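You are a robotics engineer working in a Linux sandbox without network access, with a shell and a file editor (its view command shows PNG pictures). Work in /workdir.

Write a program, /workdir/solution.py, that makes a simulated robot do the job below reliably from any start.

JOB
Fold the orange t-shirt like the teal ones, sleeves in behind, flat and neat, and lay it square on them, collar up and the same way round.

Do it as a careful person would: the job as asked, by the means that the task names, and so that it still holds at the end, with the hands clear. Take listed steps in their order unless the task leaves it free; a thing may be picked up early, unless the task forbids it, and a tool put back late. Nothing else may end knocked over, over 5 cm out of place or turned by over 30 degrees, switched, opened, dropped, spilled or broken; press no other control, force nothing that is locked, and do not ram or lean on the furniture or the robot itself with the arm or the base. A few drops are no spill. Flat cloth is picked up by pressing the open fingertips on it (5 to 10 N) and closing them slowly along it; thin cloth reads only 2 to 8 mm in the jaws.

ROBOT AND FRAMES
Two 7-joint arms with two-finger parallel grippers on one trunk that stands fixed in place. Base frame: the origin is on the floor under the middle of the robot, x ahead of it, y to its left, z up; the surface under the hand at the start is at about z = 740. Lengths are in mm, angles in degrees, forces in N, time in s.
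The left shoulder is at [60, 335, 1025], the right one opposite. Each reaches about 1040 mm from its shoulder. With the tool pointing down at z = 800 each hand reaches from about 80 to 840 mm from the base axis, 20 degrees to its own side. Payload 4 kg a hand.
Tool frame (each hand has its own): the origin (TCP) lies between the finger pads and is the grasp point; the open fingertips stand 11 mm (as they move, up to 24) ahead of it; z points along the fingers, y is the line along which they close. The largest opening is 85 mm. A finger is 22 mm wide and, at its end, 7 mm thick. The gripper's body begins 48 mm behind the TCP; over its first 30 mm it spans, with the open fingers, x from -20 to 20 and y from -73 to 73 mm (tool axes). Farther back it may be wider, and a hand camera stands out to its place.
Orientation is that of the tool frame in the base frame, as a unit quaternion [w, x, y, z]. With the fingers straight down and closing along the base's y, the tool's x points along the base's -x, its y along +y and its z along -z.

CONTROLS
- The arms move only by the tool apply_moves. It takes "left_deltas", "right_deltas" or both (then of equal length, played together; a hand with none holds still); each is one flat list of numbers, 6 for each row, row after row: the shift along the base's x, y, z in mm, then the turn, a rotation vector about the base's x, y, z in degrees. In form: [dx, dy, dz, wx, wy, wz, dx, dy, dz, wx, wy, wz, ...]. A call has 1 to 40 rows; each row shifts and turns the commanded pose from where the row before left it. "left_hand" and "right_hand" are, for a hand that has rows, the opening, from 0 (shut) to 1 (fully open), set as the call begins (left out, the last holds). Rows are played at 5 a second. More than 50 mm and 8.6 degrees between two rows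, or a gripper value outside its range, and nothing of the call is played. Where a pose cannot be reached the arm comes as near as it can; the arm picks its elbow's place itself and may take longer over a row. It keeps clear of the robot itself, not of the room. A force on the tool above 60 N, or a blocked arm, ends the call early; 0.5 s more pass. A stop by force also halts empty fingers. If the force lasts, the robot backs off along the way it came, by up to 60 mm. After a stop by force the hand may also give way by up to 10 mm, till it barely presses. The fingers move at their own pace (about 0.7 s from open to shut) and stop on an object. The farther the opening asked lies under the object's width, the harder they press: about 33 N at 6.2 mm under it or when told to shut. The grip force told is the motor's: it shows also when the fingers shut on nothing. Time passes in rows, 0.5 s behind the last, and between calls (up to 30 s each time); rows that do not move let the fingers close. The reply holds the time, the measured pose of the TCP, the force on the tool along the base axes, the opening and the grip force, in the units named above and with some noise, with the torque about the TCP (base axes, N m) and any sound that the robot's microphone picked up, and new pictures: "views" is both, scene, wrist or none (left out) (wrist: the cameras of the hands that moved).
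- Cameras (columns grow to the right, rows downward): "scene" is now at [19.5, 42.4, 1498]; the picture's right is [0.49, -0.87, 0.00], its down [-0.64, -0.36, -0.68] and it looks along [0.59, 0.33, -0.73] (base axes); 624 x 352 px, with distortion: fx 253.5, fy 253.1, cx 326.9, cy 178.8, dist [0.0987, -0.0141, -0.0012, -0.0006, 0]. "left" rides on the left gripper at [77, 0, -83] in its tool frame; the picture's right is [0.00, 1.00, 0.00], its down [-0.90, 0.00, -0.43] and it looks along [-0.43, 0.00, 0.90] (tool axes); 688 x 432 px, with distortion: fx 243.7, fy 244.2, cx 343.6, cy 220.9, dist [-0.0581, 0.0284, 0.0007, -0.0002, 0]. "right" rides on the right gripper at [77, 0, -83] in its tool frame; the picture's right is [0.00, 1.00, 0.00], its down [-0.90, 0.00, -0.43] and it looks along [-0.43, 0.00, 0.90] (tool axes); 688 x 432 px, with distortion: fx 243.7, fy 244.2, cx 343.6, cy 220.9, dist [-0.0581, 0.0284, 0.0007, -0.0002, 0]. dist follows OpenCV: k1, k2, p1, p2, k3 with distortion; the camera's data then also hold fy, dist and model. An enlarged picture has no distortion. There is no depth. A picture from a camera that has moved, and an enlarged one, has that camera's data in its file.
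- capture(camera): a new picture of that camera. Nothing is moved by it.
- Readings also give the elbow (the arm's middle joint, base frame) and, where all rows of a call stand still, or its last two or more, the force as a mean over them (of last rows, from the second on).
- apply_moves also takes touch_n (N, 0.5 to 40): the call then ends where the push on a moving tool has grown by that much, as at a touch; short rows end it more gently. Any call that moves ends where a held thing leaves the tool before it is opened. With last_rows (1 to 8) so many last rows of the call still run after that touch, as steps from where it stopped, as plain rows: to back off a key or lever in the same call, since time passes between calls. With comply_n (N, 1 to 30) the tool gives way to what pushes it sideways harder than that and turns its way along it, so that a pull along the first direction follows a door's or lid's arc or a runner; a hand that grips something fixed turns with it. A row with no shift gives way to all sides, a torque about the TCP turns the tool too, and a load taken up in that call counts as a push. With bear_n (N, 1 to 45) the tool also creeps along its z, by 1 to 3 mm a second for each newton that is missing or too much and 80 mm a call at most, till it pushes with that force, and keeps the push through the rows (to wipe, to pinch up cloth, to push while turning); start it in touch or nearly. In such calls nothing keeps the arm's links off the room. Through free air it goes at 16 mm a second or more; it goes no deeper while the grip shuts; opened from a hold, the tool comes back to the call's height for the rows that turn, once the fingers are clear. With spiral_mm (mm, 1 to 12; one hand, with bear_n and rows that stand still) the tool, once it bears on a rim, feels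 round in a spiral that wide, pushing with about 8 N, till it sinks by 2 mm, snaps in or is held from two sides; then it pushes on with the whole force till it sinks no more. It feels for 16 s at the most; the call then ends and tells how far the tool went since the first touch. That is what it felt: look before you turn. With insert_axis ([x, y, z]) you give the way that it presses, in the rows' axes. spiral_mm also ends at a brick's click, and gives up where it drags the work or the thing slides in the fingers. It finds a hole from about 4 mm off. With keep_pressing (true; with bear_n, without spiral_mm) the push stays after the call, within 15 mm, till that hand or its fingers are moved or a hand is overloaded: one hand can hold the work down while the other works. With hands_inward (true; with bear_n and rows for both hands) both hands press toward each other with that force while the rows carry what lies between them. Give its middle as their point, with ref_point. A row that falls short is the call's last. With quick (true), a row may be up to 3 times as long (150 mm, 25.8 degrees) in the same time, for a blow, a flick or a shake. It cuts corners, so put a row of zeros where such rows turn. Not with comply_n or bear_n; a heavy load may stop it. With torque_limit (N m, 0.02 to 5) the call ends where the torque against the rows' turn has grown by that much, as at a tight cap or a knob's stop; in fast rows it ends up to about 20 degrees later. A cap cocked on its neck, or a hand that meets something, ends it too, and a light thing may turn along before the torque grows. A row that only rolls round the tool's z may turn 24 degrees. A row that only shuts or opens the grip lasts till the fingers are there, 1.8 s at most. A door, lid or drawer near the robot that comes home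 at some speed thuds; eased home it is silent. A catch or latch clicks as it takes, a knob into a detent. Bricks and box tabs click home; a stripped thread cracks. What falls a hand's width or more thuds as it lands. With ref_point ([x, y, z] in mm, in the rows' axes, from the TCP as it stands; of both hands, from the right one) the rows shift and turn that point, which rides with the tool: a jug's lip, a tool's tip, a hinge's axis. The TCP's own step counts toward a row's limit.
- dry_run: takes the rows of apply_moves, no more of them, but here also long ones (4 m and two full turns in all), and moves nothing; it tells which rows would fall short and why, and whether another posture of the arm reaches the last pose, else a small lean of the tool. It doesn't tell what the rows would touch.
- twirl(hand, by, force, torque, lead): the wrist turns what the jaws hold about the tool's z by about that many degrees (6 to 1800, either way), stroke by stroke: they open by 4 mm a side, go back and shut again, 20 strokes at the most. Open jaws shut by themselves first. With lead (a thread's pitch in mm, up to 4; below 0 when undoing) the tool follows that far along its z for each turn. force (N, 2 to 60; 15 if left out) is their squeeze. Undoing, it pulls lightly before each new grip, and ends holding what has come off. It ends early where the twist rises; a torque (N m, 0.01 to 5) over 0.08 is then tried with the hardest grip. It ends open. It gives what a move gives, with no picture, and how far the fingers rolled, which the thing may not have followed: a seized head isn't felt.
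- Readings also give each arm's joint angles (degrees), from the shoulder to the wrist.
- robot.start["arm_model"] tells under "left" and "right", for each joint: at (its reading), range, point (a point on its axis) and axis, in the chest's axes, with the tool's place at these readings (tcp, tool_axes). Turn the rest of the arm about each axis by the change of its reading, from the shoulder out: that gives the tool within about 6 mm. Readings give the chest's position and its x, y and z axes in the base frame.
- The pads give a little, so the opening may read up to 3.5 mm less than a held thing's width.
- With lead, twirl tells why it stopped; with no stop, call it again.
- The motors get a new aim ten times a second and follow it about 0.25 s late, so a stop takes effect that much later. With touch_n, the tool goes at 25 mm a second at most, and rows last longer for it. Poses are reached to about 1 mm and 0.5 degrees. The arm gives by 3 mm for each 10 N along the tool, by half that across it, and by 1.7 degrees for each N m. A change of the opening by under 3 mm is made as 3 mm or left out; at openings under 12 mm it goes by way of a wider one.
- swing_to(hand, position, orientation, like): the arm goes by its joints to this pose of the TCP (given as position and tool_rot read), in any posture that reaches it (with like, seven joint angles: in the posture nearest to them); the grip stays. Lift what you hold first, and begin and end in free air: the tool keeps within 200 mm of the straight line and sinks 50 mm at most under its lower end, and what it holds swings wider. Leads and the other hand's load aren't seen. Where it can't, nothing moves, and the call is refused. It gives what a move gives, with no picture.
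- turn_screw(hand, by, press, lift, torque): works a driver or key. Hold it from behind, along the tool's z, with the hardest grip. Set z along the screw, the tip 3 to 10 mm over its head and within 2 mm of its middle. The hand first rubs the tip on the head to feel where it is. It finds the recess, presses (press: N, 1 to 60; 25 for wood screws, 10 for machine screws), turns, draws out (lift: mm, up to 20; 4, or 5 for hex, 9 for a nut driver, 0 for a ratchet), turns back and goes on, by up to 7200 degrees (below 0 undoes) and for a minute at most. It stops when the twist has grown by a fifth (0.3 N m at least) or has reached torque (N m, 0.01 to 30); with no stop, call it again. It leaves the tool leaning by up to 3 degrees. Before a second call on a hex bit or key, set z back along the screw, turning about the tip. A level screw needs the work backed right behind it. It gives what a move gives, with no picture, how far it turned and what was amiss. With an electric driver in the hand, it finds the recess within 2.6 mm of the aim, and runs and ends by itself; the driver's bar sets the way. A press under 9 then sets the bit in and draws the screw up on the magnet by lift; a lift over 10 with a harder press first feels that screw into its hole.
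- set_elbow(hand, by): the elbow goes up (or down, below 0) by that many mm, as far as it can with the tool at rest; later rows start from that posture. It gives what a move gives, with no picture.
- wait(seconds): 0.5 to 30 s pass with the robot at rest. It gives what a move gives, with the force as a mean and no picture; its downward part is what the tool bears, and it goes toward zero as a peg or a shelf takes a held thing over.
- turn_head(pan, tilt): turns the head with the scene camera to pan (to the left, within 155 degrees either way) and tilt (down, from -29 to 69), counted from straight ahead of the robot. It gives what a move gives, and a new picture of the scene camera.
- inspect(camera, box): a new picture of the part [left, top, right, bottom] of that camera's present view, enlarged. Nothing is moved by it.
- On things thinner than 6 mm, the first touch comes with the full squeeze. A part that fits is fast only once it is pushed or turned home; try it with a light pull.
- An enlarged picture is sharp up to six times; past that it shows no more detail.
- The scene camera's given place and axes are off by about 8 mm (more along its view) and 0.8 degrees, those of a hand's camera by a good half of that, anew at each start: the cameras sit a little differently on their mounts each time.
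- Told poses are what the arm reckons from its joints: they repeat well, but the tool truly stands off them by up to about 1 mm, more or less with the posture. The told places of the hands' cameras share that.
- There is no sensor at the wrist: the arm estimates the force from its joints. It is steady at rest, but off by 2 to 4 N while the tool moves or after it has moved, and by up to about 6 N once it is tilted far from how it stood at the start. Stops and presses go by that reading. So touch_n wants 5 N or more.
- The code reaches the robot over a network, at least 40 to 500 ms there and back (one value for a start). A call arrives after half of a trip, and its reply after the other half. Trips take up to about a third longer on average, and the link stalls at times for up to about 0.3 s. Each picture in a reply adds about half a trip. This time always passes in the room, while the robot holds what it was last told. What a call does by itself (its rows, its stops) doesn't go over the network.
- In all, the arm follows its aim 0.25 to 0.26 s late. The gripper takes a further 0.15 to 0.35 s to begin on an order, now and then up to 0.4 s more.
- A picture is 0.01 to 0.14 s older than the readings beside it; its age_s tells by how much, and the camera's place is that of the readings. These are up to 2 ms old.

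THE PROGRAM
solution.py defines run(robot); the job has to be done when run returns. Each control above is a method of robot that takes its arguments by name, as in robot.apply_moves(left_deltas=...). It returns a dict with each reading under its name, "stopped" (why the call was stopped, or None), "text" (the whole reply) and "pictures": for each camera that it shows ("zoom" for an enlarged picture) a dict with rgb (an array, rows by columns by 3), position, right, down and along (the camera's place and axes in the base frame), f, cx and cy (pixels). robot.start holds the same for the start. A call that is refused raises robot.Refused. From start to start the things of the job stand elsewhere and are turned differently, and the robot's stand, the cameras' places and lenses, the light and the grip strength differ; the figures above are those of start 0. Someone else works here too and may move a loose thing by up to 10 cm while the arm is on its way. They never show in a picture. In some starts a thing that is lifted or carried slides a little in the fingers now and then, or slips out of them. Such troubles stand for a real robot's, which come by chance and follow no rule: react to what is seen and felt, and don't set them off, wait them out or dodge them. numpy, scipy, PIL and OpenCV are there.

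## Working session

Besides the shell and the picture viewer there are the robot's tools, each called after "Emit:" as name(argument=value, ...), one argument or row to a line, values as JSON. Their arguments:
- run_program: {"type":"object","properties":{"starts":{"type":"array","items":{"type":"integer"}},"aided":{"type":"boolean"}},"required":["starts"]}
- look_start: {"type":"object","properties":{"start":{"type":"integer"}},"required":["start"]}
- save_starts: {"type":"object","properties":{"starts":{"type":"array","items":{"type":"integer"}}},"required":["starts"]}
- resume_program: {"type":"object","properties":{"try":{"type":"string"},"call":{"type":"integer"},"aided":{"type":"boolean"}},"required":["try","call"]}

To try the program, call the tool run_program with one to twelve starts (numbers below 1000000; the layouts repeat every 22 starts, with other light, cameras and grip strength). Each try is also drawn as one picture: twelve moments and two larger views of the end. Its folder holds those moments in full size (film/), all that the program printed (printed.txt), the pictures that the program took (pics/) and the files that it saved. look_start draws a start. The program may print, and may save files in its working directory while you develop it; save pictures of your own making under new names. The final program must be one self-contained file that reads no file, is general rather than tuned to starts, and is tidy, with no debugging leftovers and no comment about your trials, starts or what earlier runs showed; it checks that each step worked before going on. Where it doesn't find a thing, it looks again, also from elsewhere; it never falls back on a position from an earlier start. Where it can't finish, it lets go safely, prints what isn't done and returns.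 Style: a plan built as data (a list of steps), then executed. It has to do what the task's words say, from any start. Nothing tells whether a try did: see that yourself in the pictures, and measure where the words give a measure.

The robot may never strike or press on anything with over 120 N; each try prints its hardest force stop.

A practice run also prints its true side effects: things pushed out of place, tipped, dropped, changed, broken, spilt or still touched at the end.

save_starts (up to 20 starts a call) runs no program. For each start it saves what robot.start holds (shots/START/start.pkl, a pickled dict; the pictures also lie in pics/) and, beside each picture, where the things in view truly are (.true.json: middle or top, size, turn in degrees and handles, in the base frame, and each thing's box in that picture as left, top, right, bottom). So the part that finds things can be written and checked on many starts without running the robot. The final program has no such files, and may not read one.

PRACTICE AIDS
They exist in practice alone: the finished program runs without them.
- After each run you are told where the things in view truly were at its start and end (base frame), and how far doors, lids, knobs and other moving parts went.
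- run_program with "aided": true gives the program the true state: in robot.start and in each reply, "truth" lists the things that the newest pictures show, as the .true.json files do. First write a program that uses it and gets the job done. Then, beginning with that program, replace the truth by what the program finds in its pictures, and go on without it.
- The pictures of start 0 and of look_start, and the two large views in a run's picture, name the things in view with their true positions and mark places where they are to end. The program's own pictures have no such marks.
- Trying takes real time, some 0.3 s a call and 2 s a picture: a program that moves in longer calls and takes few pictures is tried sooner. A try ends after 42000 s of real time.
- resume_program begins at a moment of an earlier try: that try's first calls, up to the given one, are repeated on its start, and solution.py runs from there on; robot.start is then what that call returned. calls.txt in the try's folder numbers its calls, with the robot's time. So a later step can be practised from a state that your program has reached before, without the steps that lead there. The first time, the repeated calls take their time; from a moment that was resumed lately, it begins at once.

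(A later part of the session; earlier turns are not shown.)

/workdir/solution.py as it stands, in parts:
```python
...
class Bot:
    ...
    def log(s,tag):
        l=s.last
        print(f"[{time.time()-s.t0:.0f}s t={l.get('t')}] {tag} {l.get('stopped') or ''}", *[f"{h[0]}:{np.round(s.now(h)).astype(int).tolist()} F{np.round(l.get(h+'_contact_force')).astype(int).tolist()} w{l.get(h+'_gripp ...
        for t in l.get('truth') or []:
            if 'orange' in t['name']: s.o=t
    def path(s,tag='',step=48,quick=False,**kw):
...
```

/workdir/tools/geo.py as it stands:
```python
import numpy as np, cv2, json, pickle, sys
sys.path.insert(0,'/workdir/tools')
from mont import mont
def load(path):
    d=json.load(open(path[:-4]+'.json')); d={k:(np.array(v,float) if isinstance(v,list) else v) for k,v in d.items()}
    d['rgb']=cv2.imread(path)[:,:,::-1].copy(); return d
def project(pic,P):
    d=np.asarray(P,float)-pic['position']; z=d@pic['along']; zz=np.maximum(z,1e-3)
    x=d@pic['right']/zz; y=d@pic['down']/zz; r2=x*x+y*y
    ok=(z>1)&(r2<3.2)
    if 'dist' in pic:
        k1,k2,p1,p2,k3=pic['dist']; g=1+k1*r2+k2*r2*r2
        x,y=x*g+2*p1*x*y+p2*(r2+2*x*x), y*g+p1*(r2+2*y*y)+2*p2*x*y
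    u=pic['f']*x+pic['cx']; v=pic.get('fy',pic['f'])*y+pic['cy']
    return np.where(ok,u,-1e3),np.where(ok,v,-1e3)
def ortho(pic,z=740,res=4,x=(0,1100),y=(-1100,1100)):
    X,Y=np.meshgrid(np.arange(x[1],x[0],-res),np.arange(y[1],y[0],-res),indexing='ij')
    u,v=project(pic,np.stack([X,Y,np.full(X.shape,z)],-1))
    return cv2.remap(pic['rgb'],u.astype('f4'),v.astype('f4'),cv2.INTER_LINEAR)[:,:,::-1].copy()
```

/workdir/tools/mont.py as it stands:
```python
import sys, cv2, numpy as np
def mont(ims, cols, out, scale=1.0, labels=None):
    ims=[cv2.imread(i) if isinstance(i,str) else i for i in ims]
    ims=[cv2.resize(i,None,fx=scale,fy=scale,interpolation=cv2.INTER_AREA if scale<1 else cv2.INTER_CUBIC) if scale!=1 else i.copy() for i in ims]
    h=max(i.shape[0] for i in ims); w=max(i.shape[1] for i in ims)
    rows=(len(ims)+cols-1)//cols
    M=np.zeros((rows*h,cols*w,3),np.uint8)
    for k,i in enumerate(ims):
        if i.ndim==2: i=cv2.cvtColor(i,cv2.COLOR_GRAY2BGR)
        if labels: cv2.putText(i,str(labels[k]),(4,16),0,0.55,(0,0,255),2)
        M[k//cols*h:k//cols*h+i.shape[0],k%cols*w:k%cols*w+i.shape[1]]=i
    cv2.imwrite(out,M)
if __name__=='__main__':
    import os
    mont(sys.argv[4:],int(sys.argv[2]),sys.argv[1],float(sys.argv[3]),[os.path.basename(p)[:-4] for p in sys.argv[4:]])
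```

View /workdir/view/a.png

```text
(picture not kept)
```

```bash
cd /workdir && mkdir -p src
cat > src/a_head.py <<'E'
"""Spread a crumpled t-shirt, fold it like those on the pile and lay it on them.

Lengths are in mm, angles in degrees, forces in N, all in the base frame.
"""
import itertools
from dataclasses import dataclass, field

import cv2
import numpy as np
from scipy import ndimage, optimize
from scipy.spatial.transform import Rotation

TABLE_Z = 740.0
HANDS = ("left", "right")
SIDE = {"left": 1, "right": -1}
OTHER = {"left": "right", "right": "left"}


class Setback(Exception):
    """A step did not work; the plan may go back and try again."""


# ---------------------------------------------------------------- plane geometry

def unit(angle):
    a = np.radians(angle)
    return np.stack([np.cos(a), np.sin(a)], -1)


def heading(v):
    v = np.asarray(v, float)
    return np.degrees(np.arctan2(v[..., 1], v[..., 0]))


def wrap(angle, period=360):
    return (angle + period / 2) % period - period / 2


def length(v):
    return np.linalg.norm(v, axis=-1)


@dataclass
class Frame:
    """Axes on the table: the second points along `angle`, the first to its right."""
    origin: np.ndarray
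    angle: float

    def axes(self):
        return unit([self.angle - 90, self.angle])

    def world(self, points):
        return self.origin + np.asarray(points, float) @ self.axes()

    def local(self, points):
        return (np.asarray(points, float) - self.origin) @ self.axes().T


@dataclass
class Box(Frame):
    """A rectangle about its middle."""
    size: np.ndarray

    @staticmethod
    def around(points, angle=None):
        if angle is None:
            angle = cv2.minAreaRect(np.float32(points))[2]
        frame = Frame(np.zeros(2), angle)
        low, high = frame.local(points).min(0), frame.local(points).max(0)
        return Box(frame.world((low + high) / 2), angle, high - low)

    def corners(self):
        return self.world(np.array([[-1, -1], [1, -1], [1, 1], [-1, 1]]) * self.size / 2)

    def outside(self, points):
        """How far points lie outside; below zero within."""
        over = np.abs(self.local(points)) - self.size / 2
        return length(np.maximum(over, 0)) + np.minimum(over.max(-1), 0)


E
cat > src/b_vision.py <<'E'
# ---------------------------------------------------------------- pictures

def disc(radius):
    size = 2 * max(int(round(radius)), 1) + 1
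    return cv2.getStructuringElement(cv2.MORPH_ELLIPSE, (size, size))


def morph(mask, operation, radius):
    return cv2.morphologyEx(mask.astype(np.uint8), operation, disc(radius)) > 0


def largest(mask):
    """The largest patch of a mask, with its holes filled."""
    outlines, _ = cv2.findContours(mask.astype(np.uint8), cv2.RETR_EXTERNAL, cv2.CHAIN_APPROX_NONE)
    patch = np.zeros(mask.shape, np.uint8)
    if outlines:
        cv2.drawContours(patch, [max(outlines, key=cv2.contourArea)], -1, 1, -1)
    return patch > 0


def rim(mask):
    """The outline of a mask's largest patch, as (column, row) points."""
    outlines, _ = cv2.findContours(mask.astype(np.uint8), cv2.RETR_EXTERNAL, cv2.CHAIN_APPROX_NONE)
    return max(outlines, key=cv2.contourArea)[:, 0].astype(float) if outlines else np.zeros((0, 2))


class View:
    """A picture with its camera's place, corrected for how the camera sits on its mount."""

    def __init__(self, camera, picture, mount):
        self.camera, self.picture = camera, picture
        self.rgb = np.ascontiguousarray(picture["rgb"], np.uint8)
        self.focal = np.array([picture["f"], picture.get("fy", picture["f"])], float)
        self.centre = np.array([picture["cx"], picture["cy"]], float)
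        self.dist = np.array(picture.get("dist", np.zeros(5)), float)
        self.mount(mount)

    def mount(self, offset):
        told = np.array([self.picture[k] for k in ("right", "down", "along")], float)
        self.position = np.array(self.picture["position"], float) + offset[:3] @ told
        self.axes = Rotation.from_rotvec(offset[3:], degrees=True).as_matrix() @ told

    def distort(self, flat):
        k1, k2, p1, p2, k3 = self.dist
        x, y = flat[..., 0], flat[..., 1]
        r2 = np.minimum(x * x + y * y, 4.0)
        gain = 1 + r2 * (k1 + r2 * (k2 + r2 * k3))
        return np.stack([x * gain + 2 * p1 * x * y + p2 * (r2 + 2 * x * x),
                         y * gain + 2 * p2 * x * y + p1 * (r2 + 2 * y * y)], -1)

    def project(self, xy, z):
        seen = (np.asarray(xy) - self.position[:2]) @ self.axes[:, :2].T
        seen = seen + (np.asarray(z)[..., None] - self.position[2]) * self.axes[:, 2]
        flat = np.clip(seen[..., :2] / np.maximum(seen[..., 2:], 1e-3), -5, 5)
        return self.distort(flat) * self.focal + self.centre

    def bearings(self, pixels):
        """Sight lines through pixels, in the camera's axes."""
        aim = (np.asarray(pixels, float) - self.centre) / self.focal
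        flat = aim.copy()
        for _ in range(8):
            flat += aim - self.distort(flat)
        return np.concatenate([flat, np.ones_like(flat[..., :1])], -1)

    def meet(self, bearings, z):
        rays = bearings @ self.axes
        return self.position[:2] + rays[..., :2] * (z - self.position[2]) / np.minimum(rays[..., 2:], -0.02)

    def locate(self, pixels, z):
        return self.meet(self.bearings(pixels), z)

    def sample(self, image, xy, z):
        """An image of this view's size, read at a grid of places at height z."""
        pixels = np.float32(self.project(xy, z))
        return cv2.remap(np.float32(image), pixels[..., 0], pixels[..., 1], cv2.INTER_LINEAR)

    def clear(self):
        """The pixels that the camera's own open fingers don't hide."""
        rows, columns = np.indices(self.rgb.shape[:2])
        if self.camera == "scene":
            return rows >= 0
        x, y = np.abs(columns - self.centre[0]) / self.focal[0], (rows - self.centre[1]) / self.focal[1]
        return ~((y > 0.08) & (x > 0.27) & (x < 0.45 + 1.6 * y) | (y > 0.6))

    def colours(self):
        """Masks of the orange cloth, the teal cloth and the blue of the chest print."""
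        rgb = cv2.GaussianBlur(self.rgb, (0, 0), 0.6).astype(np.float32)
        few = rgb[::4, ::4].reshape(-1, 3)
        pale = few[few.min(1) > 0.65 * few.max(1)]
        if len(pale) > 200:
            white = np.median(pale[pale[:, 1] >= np.percentile(pale[:, 1], 75)], 0) + 1
            rgb *= white.mean() / white
        hue, saturation, value = cv2.split(cv2.cvtColor(rgb / 255, cv2.COLOR_RGB2HSV))
        lit = value > 0.06
        return {"orange": lit & (hue > 20) & (hue < 56) & (saturation > 0.47),
                "teal": lit & (hue > 160) & (hue < 202) & (saturation > 0.27),
                "blue": lit & (hue > 202) & (hue < 250) & (saturation > 0.2)}


def table_outline(view):
    """The table top: the largest smooth, bright area that borders on the shirts."""
    grey = cv2.GaussianBlur(view.rgb.min(2).astype(np.float32), (0, 0), 1.0)
    slope = np.hypot(*np.gradient(np.log(grey + 10)))
    colours = view.colours()
    shirts = largest(morph(colours["orange"], cv2.MORPH_OPEN, 2))
    plain = (slope < 0.03) & (grey > 0.45 * np.percentile(grey, 95))
    labels, count = ndimage.label(morph(plain, cv2.MORPH_OPEN, 3))
    beside = np.bincount(labels[morph(shirts, cv2.MORPH_DILATE, 12)], minlength=count + 2)[1:]
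    if beside.max() == 0:
        return None
    top = morph(labels == 1 + beside.argmax(), cv2.MORPH_DILATE, 2)
    table = Box.around(view.locate(rim(top), TABLE_Z))
    return table if table.size.min() > 450 and table.size.max() < 2500 else None


def table_edge_points(view, table, span):
    """Sight lines to the table's four edges near where they are expected, and each one's side."""
    grey, clear = view.rgb.min(2), view.clear()
    steps = np.arange(-span - 10, span + 10.1)
    bearings, sides = [], []
    for side in range(4):
        edge = Frame(table.origin, table.angle + 90 * side)
        half, away = table.size[side % 2] / 2, table.size[1 - side % 2] / 2
        stations = np.arange(25 - half, half - 25, 20)
        places = edge.world(np.stack(np.meshgrid(stations, away + steps, indexing="ij"), -1))
        profile = view.sample(grey, places, TABLE_Z)
        fall = -ndimage.gaussian_filter1d(profile, 2.0, axis=1, order=1)
        at = 10 + fall[:, 10:-10].argmax(1)
        rows = np.arange(len(at))
        inner, outer = profile[rows, at - 9], profile[rows, at + 9]
        good = (view.sample(clear, places, TABLE_Z).min(1) > 0.99) & (outer < 0.8 * inner)
        good &= (inner > 0.5 * np.percentile(grey, 95)) & (np.abs(profile[:, 0] - inner) < 0.15 * inner)
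        bearings.append(view.bearings(view.project(places[rows, at][good], TABLE_Z)))
        sides.append(np.full(good.sum(), side))
    return np.concatenate(bearings), np.concatenate(sides)


def calibrate(views, table):
    """Fit the table's rectangle and the cameras' mounts so that all views agree on its edges."""
    cameras = ("scene",) + HANDS
    spread = np.array([[6, 6, 10, 0.6, 0.6, 0.6]] + 2 * [[3, 3, 5, 0.35, 0.35, 0.35]])
    mounts = np.zeros((3, 6))

    def unpack(x):
        for view in views:
            view.mount(x[5:].reshape(3, 6)[cameras.index(view.camera)])
        return Box(x[:2], x[2], x[3:5]), x[5:].reshape(3, 6)

    def misfit(x, edges):
        box, offsets = unpack(x)
        parts = [(offsets / spread).ravel()]
        for view, (bearings, sides) in zip(views, edges):
            points = view.meet(bearings, TABLE_Z)
            off = ((points - box.origin) * unit(box.angle + 90 * sides)).sum(1) - box.size[1 - sides % 2] / 2
            off *= 500 / np.hypot(length(points - view.position[:2]), view.position[2] - TABLE_Z)
            parts.append(0.5 * np.sign(off) * np.sqrt(np.log1p((off / 1.5) ** 2)))
        return np.concatenate(parts)

    for span in (40, 10):
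        edges = [table_edge_points(view, table, span) for view in views]
        x = np.r_[table.origin, table.angle, table.size, mounts.ravel()]
        scale = np.r_[5, 5, 0.5, 5, 5, spread.ravel()]
        table, mounts = unpack(optimize.least_squares(misfit, x, x_scale=scale, args=(edges,), max_nfev=30).x)
    return table, dict(zip(cameras, mounts))


E
cat > tools/off.py <<'E'
import sys,glob,time,os,json,pickle
sys.path.insert(0,'/workdir/tools')
from geo import load
from mont import mont
import types
S=types.ModuleType('S'); sys.modules['S']=S
exec(compile(''.join(open(f).read() for f in sorted(glob.glob('/workdir/src/[a-w]_*.py'))),'/workdir/view/all.py','exec'),S.__dict__)
open('/workdir/view/all.py','w').write(''.join(open(f).read() for f in sorted(glob.glob('/workdir/src/[a-w]_*.py'))))
globals().update({k:v for k,v in S.__dict__.items() if not k.startswith('__')})
np.set_printoptions(precision=1,suppress=True,linewidth=200)
def V(p,m=None,cam=None):
    cam=cam or p[:-4].split('_')[-1]
    return View(cam,load(p),np.zeros(6) if m is None else m[cam])
E
cat > /tmp/t.py <<'E'
import sys; sys.path.insert(0,'/workdir/tools')
from off import *
for s in (0,1,3,6,7,9,11,13,15,16,18,20):
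    vs=[V(p) for p in sorted(glob.glob(f'runs/008_start{s}/pics/*.png'))]
    vs=[v for v in vs[:9]]
    t0=time.time(); tb=table_outline(vs[-1]); t,m=calibrate(vs,tb)
    print(s,tb.origin,tb.size,round(tb.angle,1),'->',t.origin,t.size,round(t.angle,2),m['left'],m['right'],m['scene'],round(time.time()-t0,1))
    tr=[x for c in('right','left') for x in json.load(open(f'shots/{s}/pics/000_{c}.true.json'))['things'] if 'teal' in x['name'] and x['centre'][2]>760]
    if not tr: continue
    F=Frame(np.array(tr[0]['centre'][:2]),tr[0]['yaw']+90); o=[]
    for v in vs:
        c=v.colours(); T=largest(c['teal'])
        if T.sum()<500: continue
        p=morph(T,cv2.MORPH_ERODE,3)&~c['teal']; p=largest(morph(p,cv2.MORPH_OPEN,2))
        if p.sum()>100: b=Box.around(v.locate(rim(p),781),F.angle); o.append(v.camera[0]+str(F.local(b.origin)))
    print('     ',*o)
E
python3 /tmp/t.py
```

```text
0 [635.5 360.6] [1190.3  691. ] 0.5 -> [650.1 350.6] [1202.1  702. ] -0.05 [-0.6  5.4  4.4  0.5  0.1 -0.2] [ 1.1  1.   2.4  0.1 -0.1 -0.5] [ 3.7 -2.1 -5.4 -0.3 -0.5 -0.5] 1.4
      l[ -5.8 -33.9] r[ -3.7 -69.9] s[ -4.  -36.8] s[ -6.1 -37.4] l[ -7.4 -23.4] l[ -6.1 -23.1] r[ -3.  -27.8] s[ -6.1 -27.6]
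1 [ 552.5 -229.2] [1183.1  691.1] 0.9 -> [ 552.2 -248.7] [1198.3  698.4] 0.14 [-1.6  0.2 -5.2 -0.1  0.3  0.3] [ 2.6 -2.9 -1.4 -0.  -0.4  0.5] [ 1.3 -4.7 -8.2  0.1 -0.7 -0.5] 0.8
      r[ -1.4 -29.1] s[ -7.3 -30.6] s[ -4.9 -30.4] s[ -5.  -30.5]
3 [ 651.3 -365.2] [1207.8  696.9] 1.1 -> [ 651.9 -349.2] [1201.3  701.5] 0.08 [ 3.4 -0.   5.3 -0.1 -0.1 -0.1] [ 3.   0.9 -1.9  0.7 -0.3 -0. ] [-5.8  2.8 -5.5 -0.5  0.4 -0.9] 0.7
      r[ -5.6 -22.9] s[ -8.6 -32.3] s[ -8.4 -33.5] r[ -5.3 -22. ] s[ -7.8 -33.8]
6 [ 586.7 -111.1] [ 675.1 1169.4] 89.3 -> [600.8 -99.6] [ 699.2 1198.2] 90.1 [-0.   0.1 -1.6  0.1 -0.3  0.3] [ 3.6  1.8 -3.7  0.  -0.2 -0.2] [ -5.6  -1.7 -19.5  -0.4   0.5   0.6] 0.7
      r[ -3.8 -22.1] s[ -4.9 -36. ] s[ -5.4 -35.4] r[ -3.5 -24.1] r[ -3.6 -21.9] s[ -5.3 -35.3]
7 [599.2 -85.1] [ 692.1 1190. ] 89.9 -> [599.6 -97.8] [ 699.3 1198.6] 89.98 [ 2.1  0.9 -5.2  0.6 -0.5 -0.1] [-2.2  0.5  4.4 -0.   0.2 -0.4] [ 3.8  2.2 -6.  -0.1 -0.3  0.1] 1.0
      r[ -7.1 -26.7] s[ -8.8 -29.3] s[ -9.8 -29.7] r[ -8.4 -24. ] r[ -5.7 -23.4] s[ -8.9 -29.1]
9 [ 709.6 -104.1] [ 704.8 1204.2] 89.4 -> [ 698.5 -100.8] [ 700.2 1200.6] 89.91 [ 2.1 -0.5 -0.3 -0.2  0.5  0. ] [ 1.9  4.   0.5 -0.3 -0.1 -0.4] [ 0.2 -0.5 -4.9  0.5  0.2  0.4] 0.9
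      l[ -2.4 -38.7] r[  1.4 -38.4] s[ -3.8 -38.2] s[ -3.3 -39.4] r[  0.5 -36.9] r[ -0.9 -25.7] s[ -2.6 -40. ]
11 [ 557.6 -381.5] [1198.7  701.6] 0.3 -> [ 549.9 -400.6] [1199.4  699.3] 0.0 [-1.4  0.9 -0.5  0.3 -0.2  0.2] [  0.8  -0.5 -13.5  -0.    0.2  -0.2] [ 7.3  3.3  1.5  0.  -0.6 -0.2] 0.5
      l[ -2.9 -18.9] s[ -3.3 -17.3] s[ -2.4 -18.6] l[ -0.5 -26.3] r[ -6.8 -19.8] s[ -2.1 -18.5]
13 [547.6  55.2] [1183.5  689.6] 0.6 -> [549.6  48.4] [1198.4  698.9] -0.07 [ 1.7 -0.9 -2.2 -0.3 -0.2  0.3] [-2.9  0.4 -6.8  0.2 -0.1  0.5] [ -4.6  -3.4 -11.2   0.1  -0.6  -0.5] 0.9
      r[ -3.2 -23.2] s[ -1.5 -35.1] s[ -1.6 -35.6] r[ -1.9 -22.4] l[ -8.3 -32.7] s[ -1.7 -35.6]
15 [556.7  44.4] [ 690.6 1186.5] 89.8 -> [549.4  50.8] [ 697.7 1196.6] 90.19 [-0.2  0.6 -5.5 -0.1  0.1 -0. ] [-1.5 -0.7  0.1 -0.1  0.2  0.7] [  1.2   4.6 -12.2   0.1   0.4   0.3] 1.0
      r[ -6.  -24.5] s[ -5.8 -33.2] s[ -5.8 -34.5] r[ -3.  -23.5] l[ -6.6 -31.2] r[ -2.9 -22.2] s[ -6.4 -35.8]Traceback (most recent call last):
  File "/tmp/t.py", line 6, in <module>
    t0=time.time(); tb=table_outline(vs[-1]); t,m=calibrate(vs,tb)
                                                  ~~~~~~~~~^^^^^^^
  File "/workdir/view/all.py", line 240, in calibrate
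    edges = [table_edge_points(view, table, span) for view in views]
             ~~~~~~~~~~~~~~~~~^^^^^^^^^^^^^^^^^^^
  File "/workdir/view/all.py", line 202, in table_edge_points
    edge = Frame(table.origin, table.angle + 90 * side)
                 ^^^^^^^^^^^^
AttributeError: 'NoneType' object has no attribute 'origin'
```

```bash
cd /workdir && python3 - <<'E'
import re
p='src/b_vision.py'; s=open(p).read()
a=s.index('def table_outline'); b=s.index('def table_edge_points')
s=s[:a]+'''def hull(mask):
    filled = np.zeros(mask.shape, np.uint8)
    if mask.any():
        cv2.fillConvexPoly(filled, cv2.convexHull(np.argwhere(mask)[:, ::-1].astype(np.int32)), 1)
    return filled > 0


def table_outline(view):
    """The table top: the smooth, bright area that has the shirts on it."""
    grey = cv2.GaussianBlur(view.rgb.min(2).astype(np.float32), (0, 0), 1.0)
    slope = np.hypot(*np.gradient(np.log(grey + 10)))
    colours = view.colours()
    cloth = morph(colours["orange"] | colours["teal"], cv2.MORPH_OPEN, 2)
    plain = (slope < 0.03) & (grey > 0.45 * np.percentile(grey, 95))
    labels, _ = ndimage.label(morph(plain, cv2.MORPH_OPEN, 3))
    patches = [labels == k for k in 1 + np.flatnonzero(np.bincount(labels.ravel())[1:] > 6000)]
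    patches = [patch for patch in patches if (hull(patch) & cloth).sum() > 300]
    if not patches:
        return None
    top = morph(max(patches, key=lambda patch: grey[patch].mean()), cv2.MORPH_DILATE, 2)
    table = Box.around(view.locate(rim(top), TABLE_Z))
    return table if table.size.min() > 450 and table.size.max() < 2500 else None


'''+s[b:]
open(p,'w').write(s)
E
cat > /tmp/t.py <<'E'
import sys; sys.path.insert(0,'/workdir/tools')
from off import *
ims=[]
for s in (0,1,3,6,7,9,11,13,15,16,18,20):
    ps=sorted(glob.glob(f'runs/008_start{s}/pics/*.png'))
    vs=[V(p) for p in ps[:9]]
    tb=table_outline(vs[-1]); t,m=calibrate(vs,tb)
    print(s,t.origin,t.size,round(t.angle,2))
    if s not in(6,18): continue
    tr=[x for c in('right','left') for x in json.load(open(f'shots/{s}/pics/000_{c}.true.json'))['things'] if 'teal' in x['name'] and x['centre'][2]>760]
    F=Box(np.array(tr[0]['centre'][:2]),tr[0]['yaw']+90,np.array([189,229.]))
    G=F.world(np.stack(np.meshgrid(np.arange(-140,140,.8),np.arange(160,-160,-.8)),-1))
    for p in ps[9:]:
        if 'right' not in p: continue
        v=V(p,m); im=v.sample(v.rgb,G,779)[:,:,::-1].astype('u1').copy()
        k=v.sample(v.colours()['teal'],G,779)>.5
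        cv2.drawContours(im,cv2.findContours(k.astype('u1'),1,1)[0],-1,(0,255,255),1)
        cv2.rectangle(im,(int((140-94.5)/.8),int((160-114.5)/.8)),(int((140+94.5)/.8),int((160+114.5)/.8)),(0,0,255),1); ims.append(im)
mont(ims,5,'view/a.png')
E
python3 /tmp/t.py
```

```text
0 [650.1 350.6] [1202.1  702. ] -0.05
1 [ 552.2 -248.7] [1198.3  698.4] 0.14
3 [ 651.9 -349.2] [1201.3  701.5] 0.08
6 [600.8 -99.6] [ 699.2 1198.2] 90.1
7 [599.6 -97.8] [ 699.3 1198.6] 89.98
9 [ 698.5 -100.8] [ 700.2 1200.6] 89.91
11 [ 549.9 -400.6] [1199.4  699.3] 0.0
13 [549.6  48.4] [1198.4  698.9] -0.07
15 [549.4  50.8] [ 697.7 1196.6] 90.19
16 [ 650.4 -351.1] [ 701.3 1201.6] 90.01
18 [703.4 -98.5] [1201.3  702.4] 0.04
20 [ 551.1 -298.5] [ 700.5 1200.1] 90.06
```

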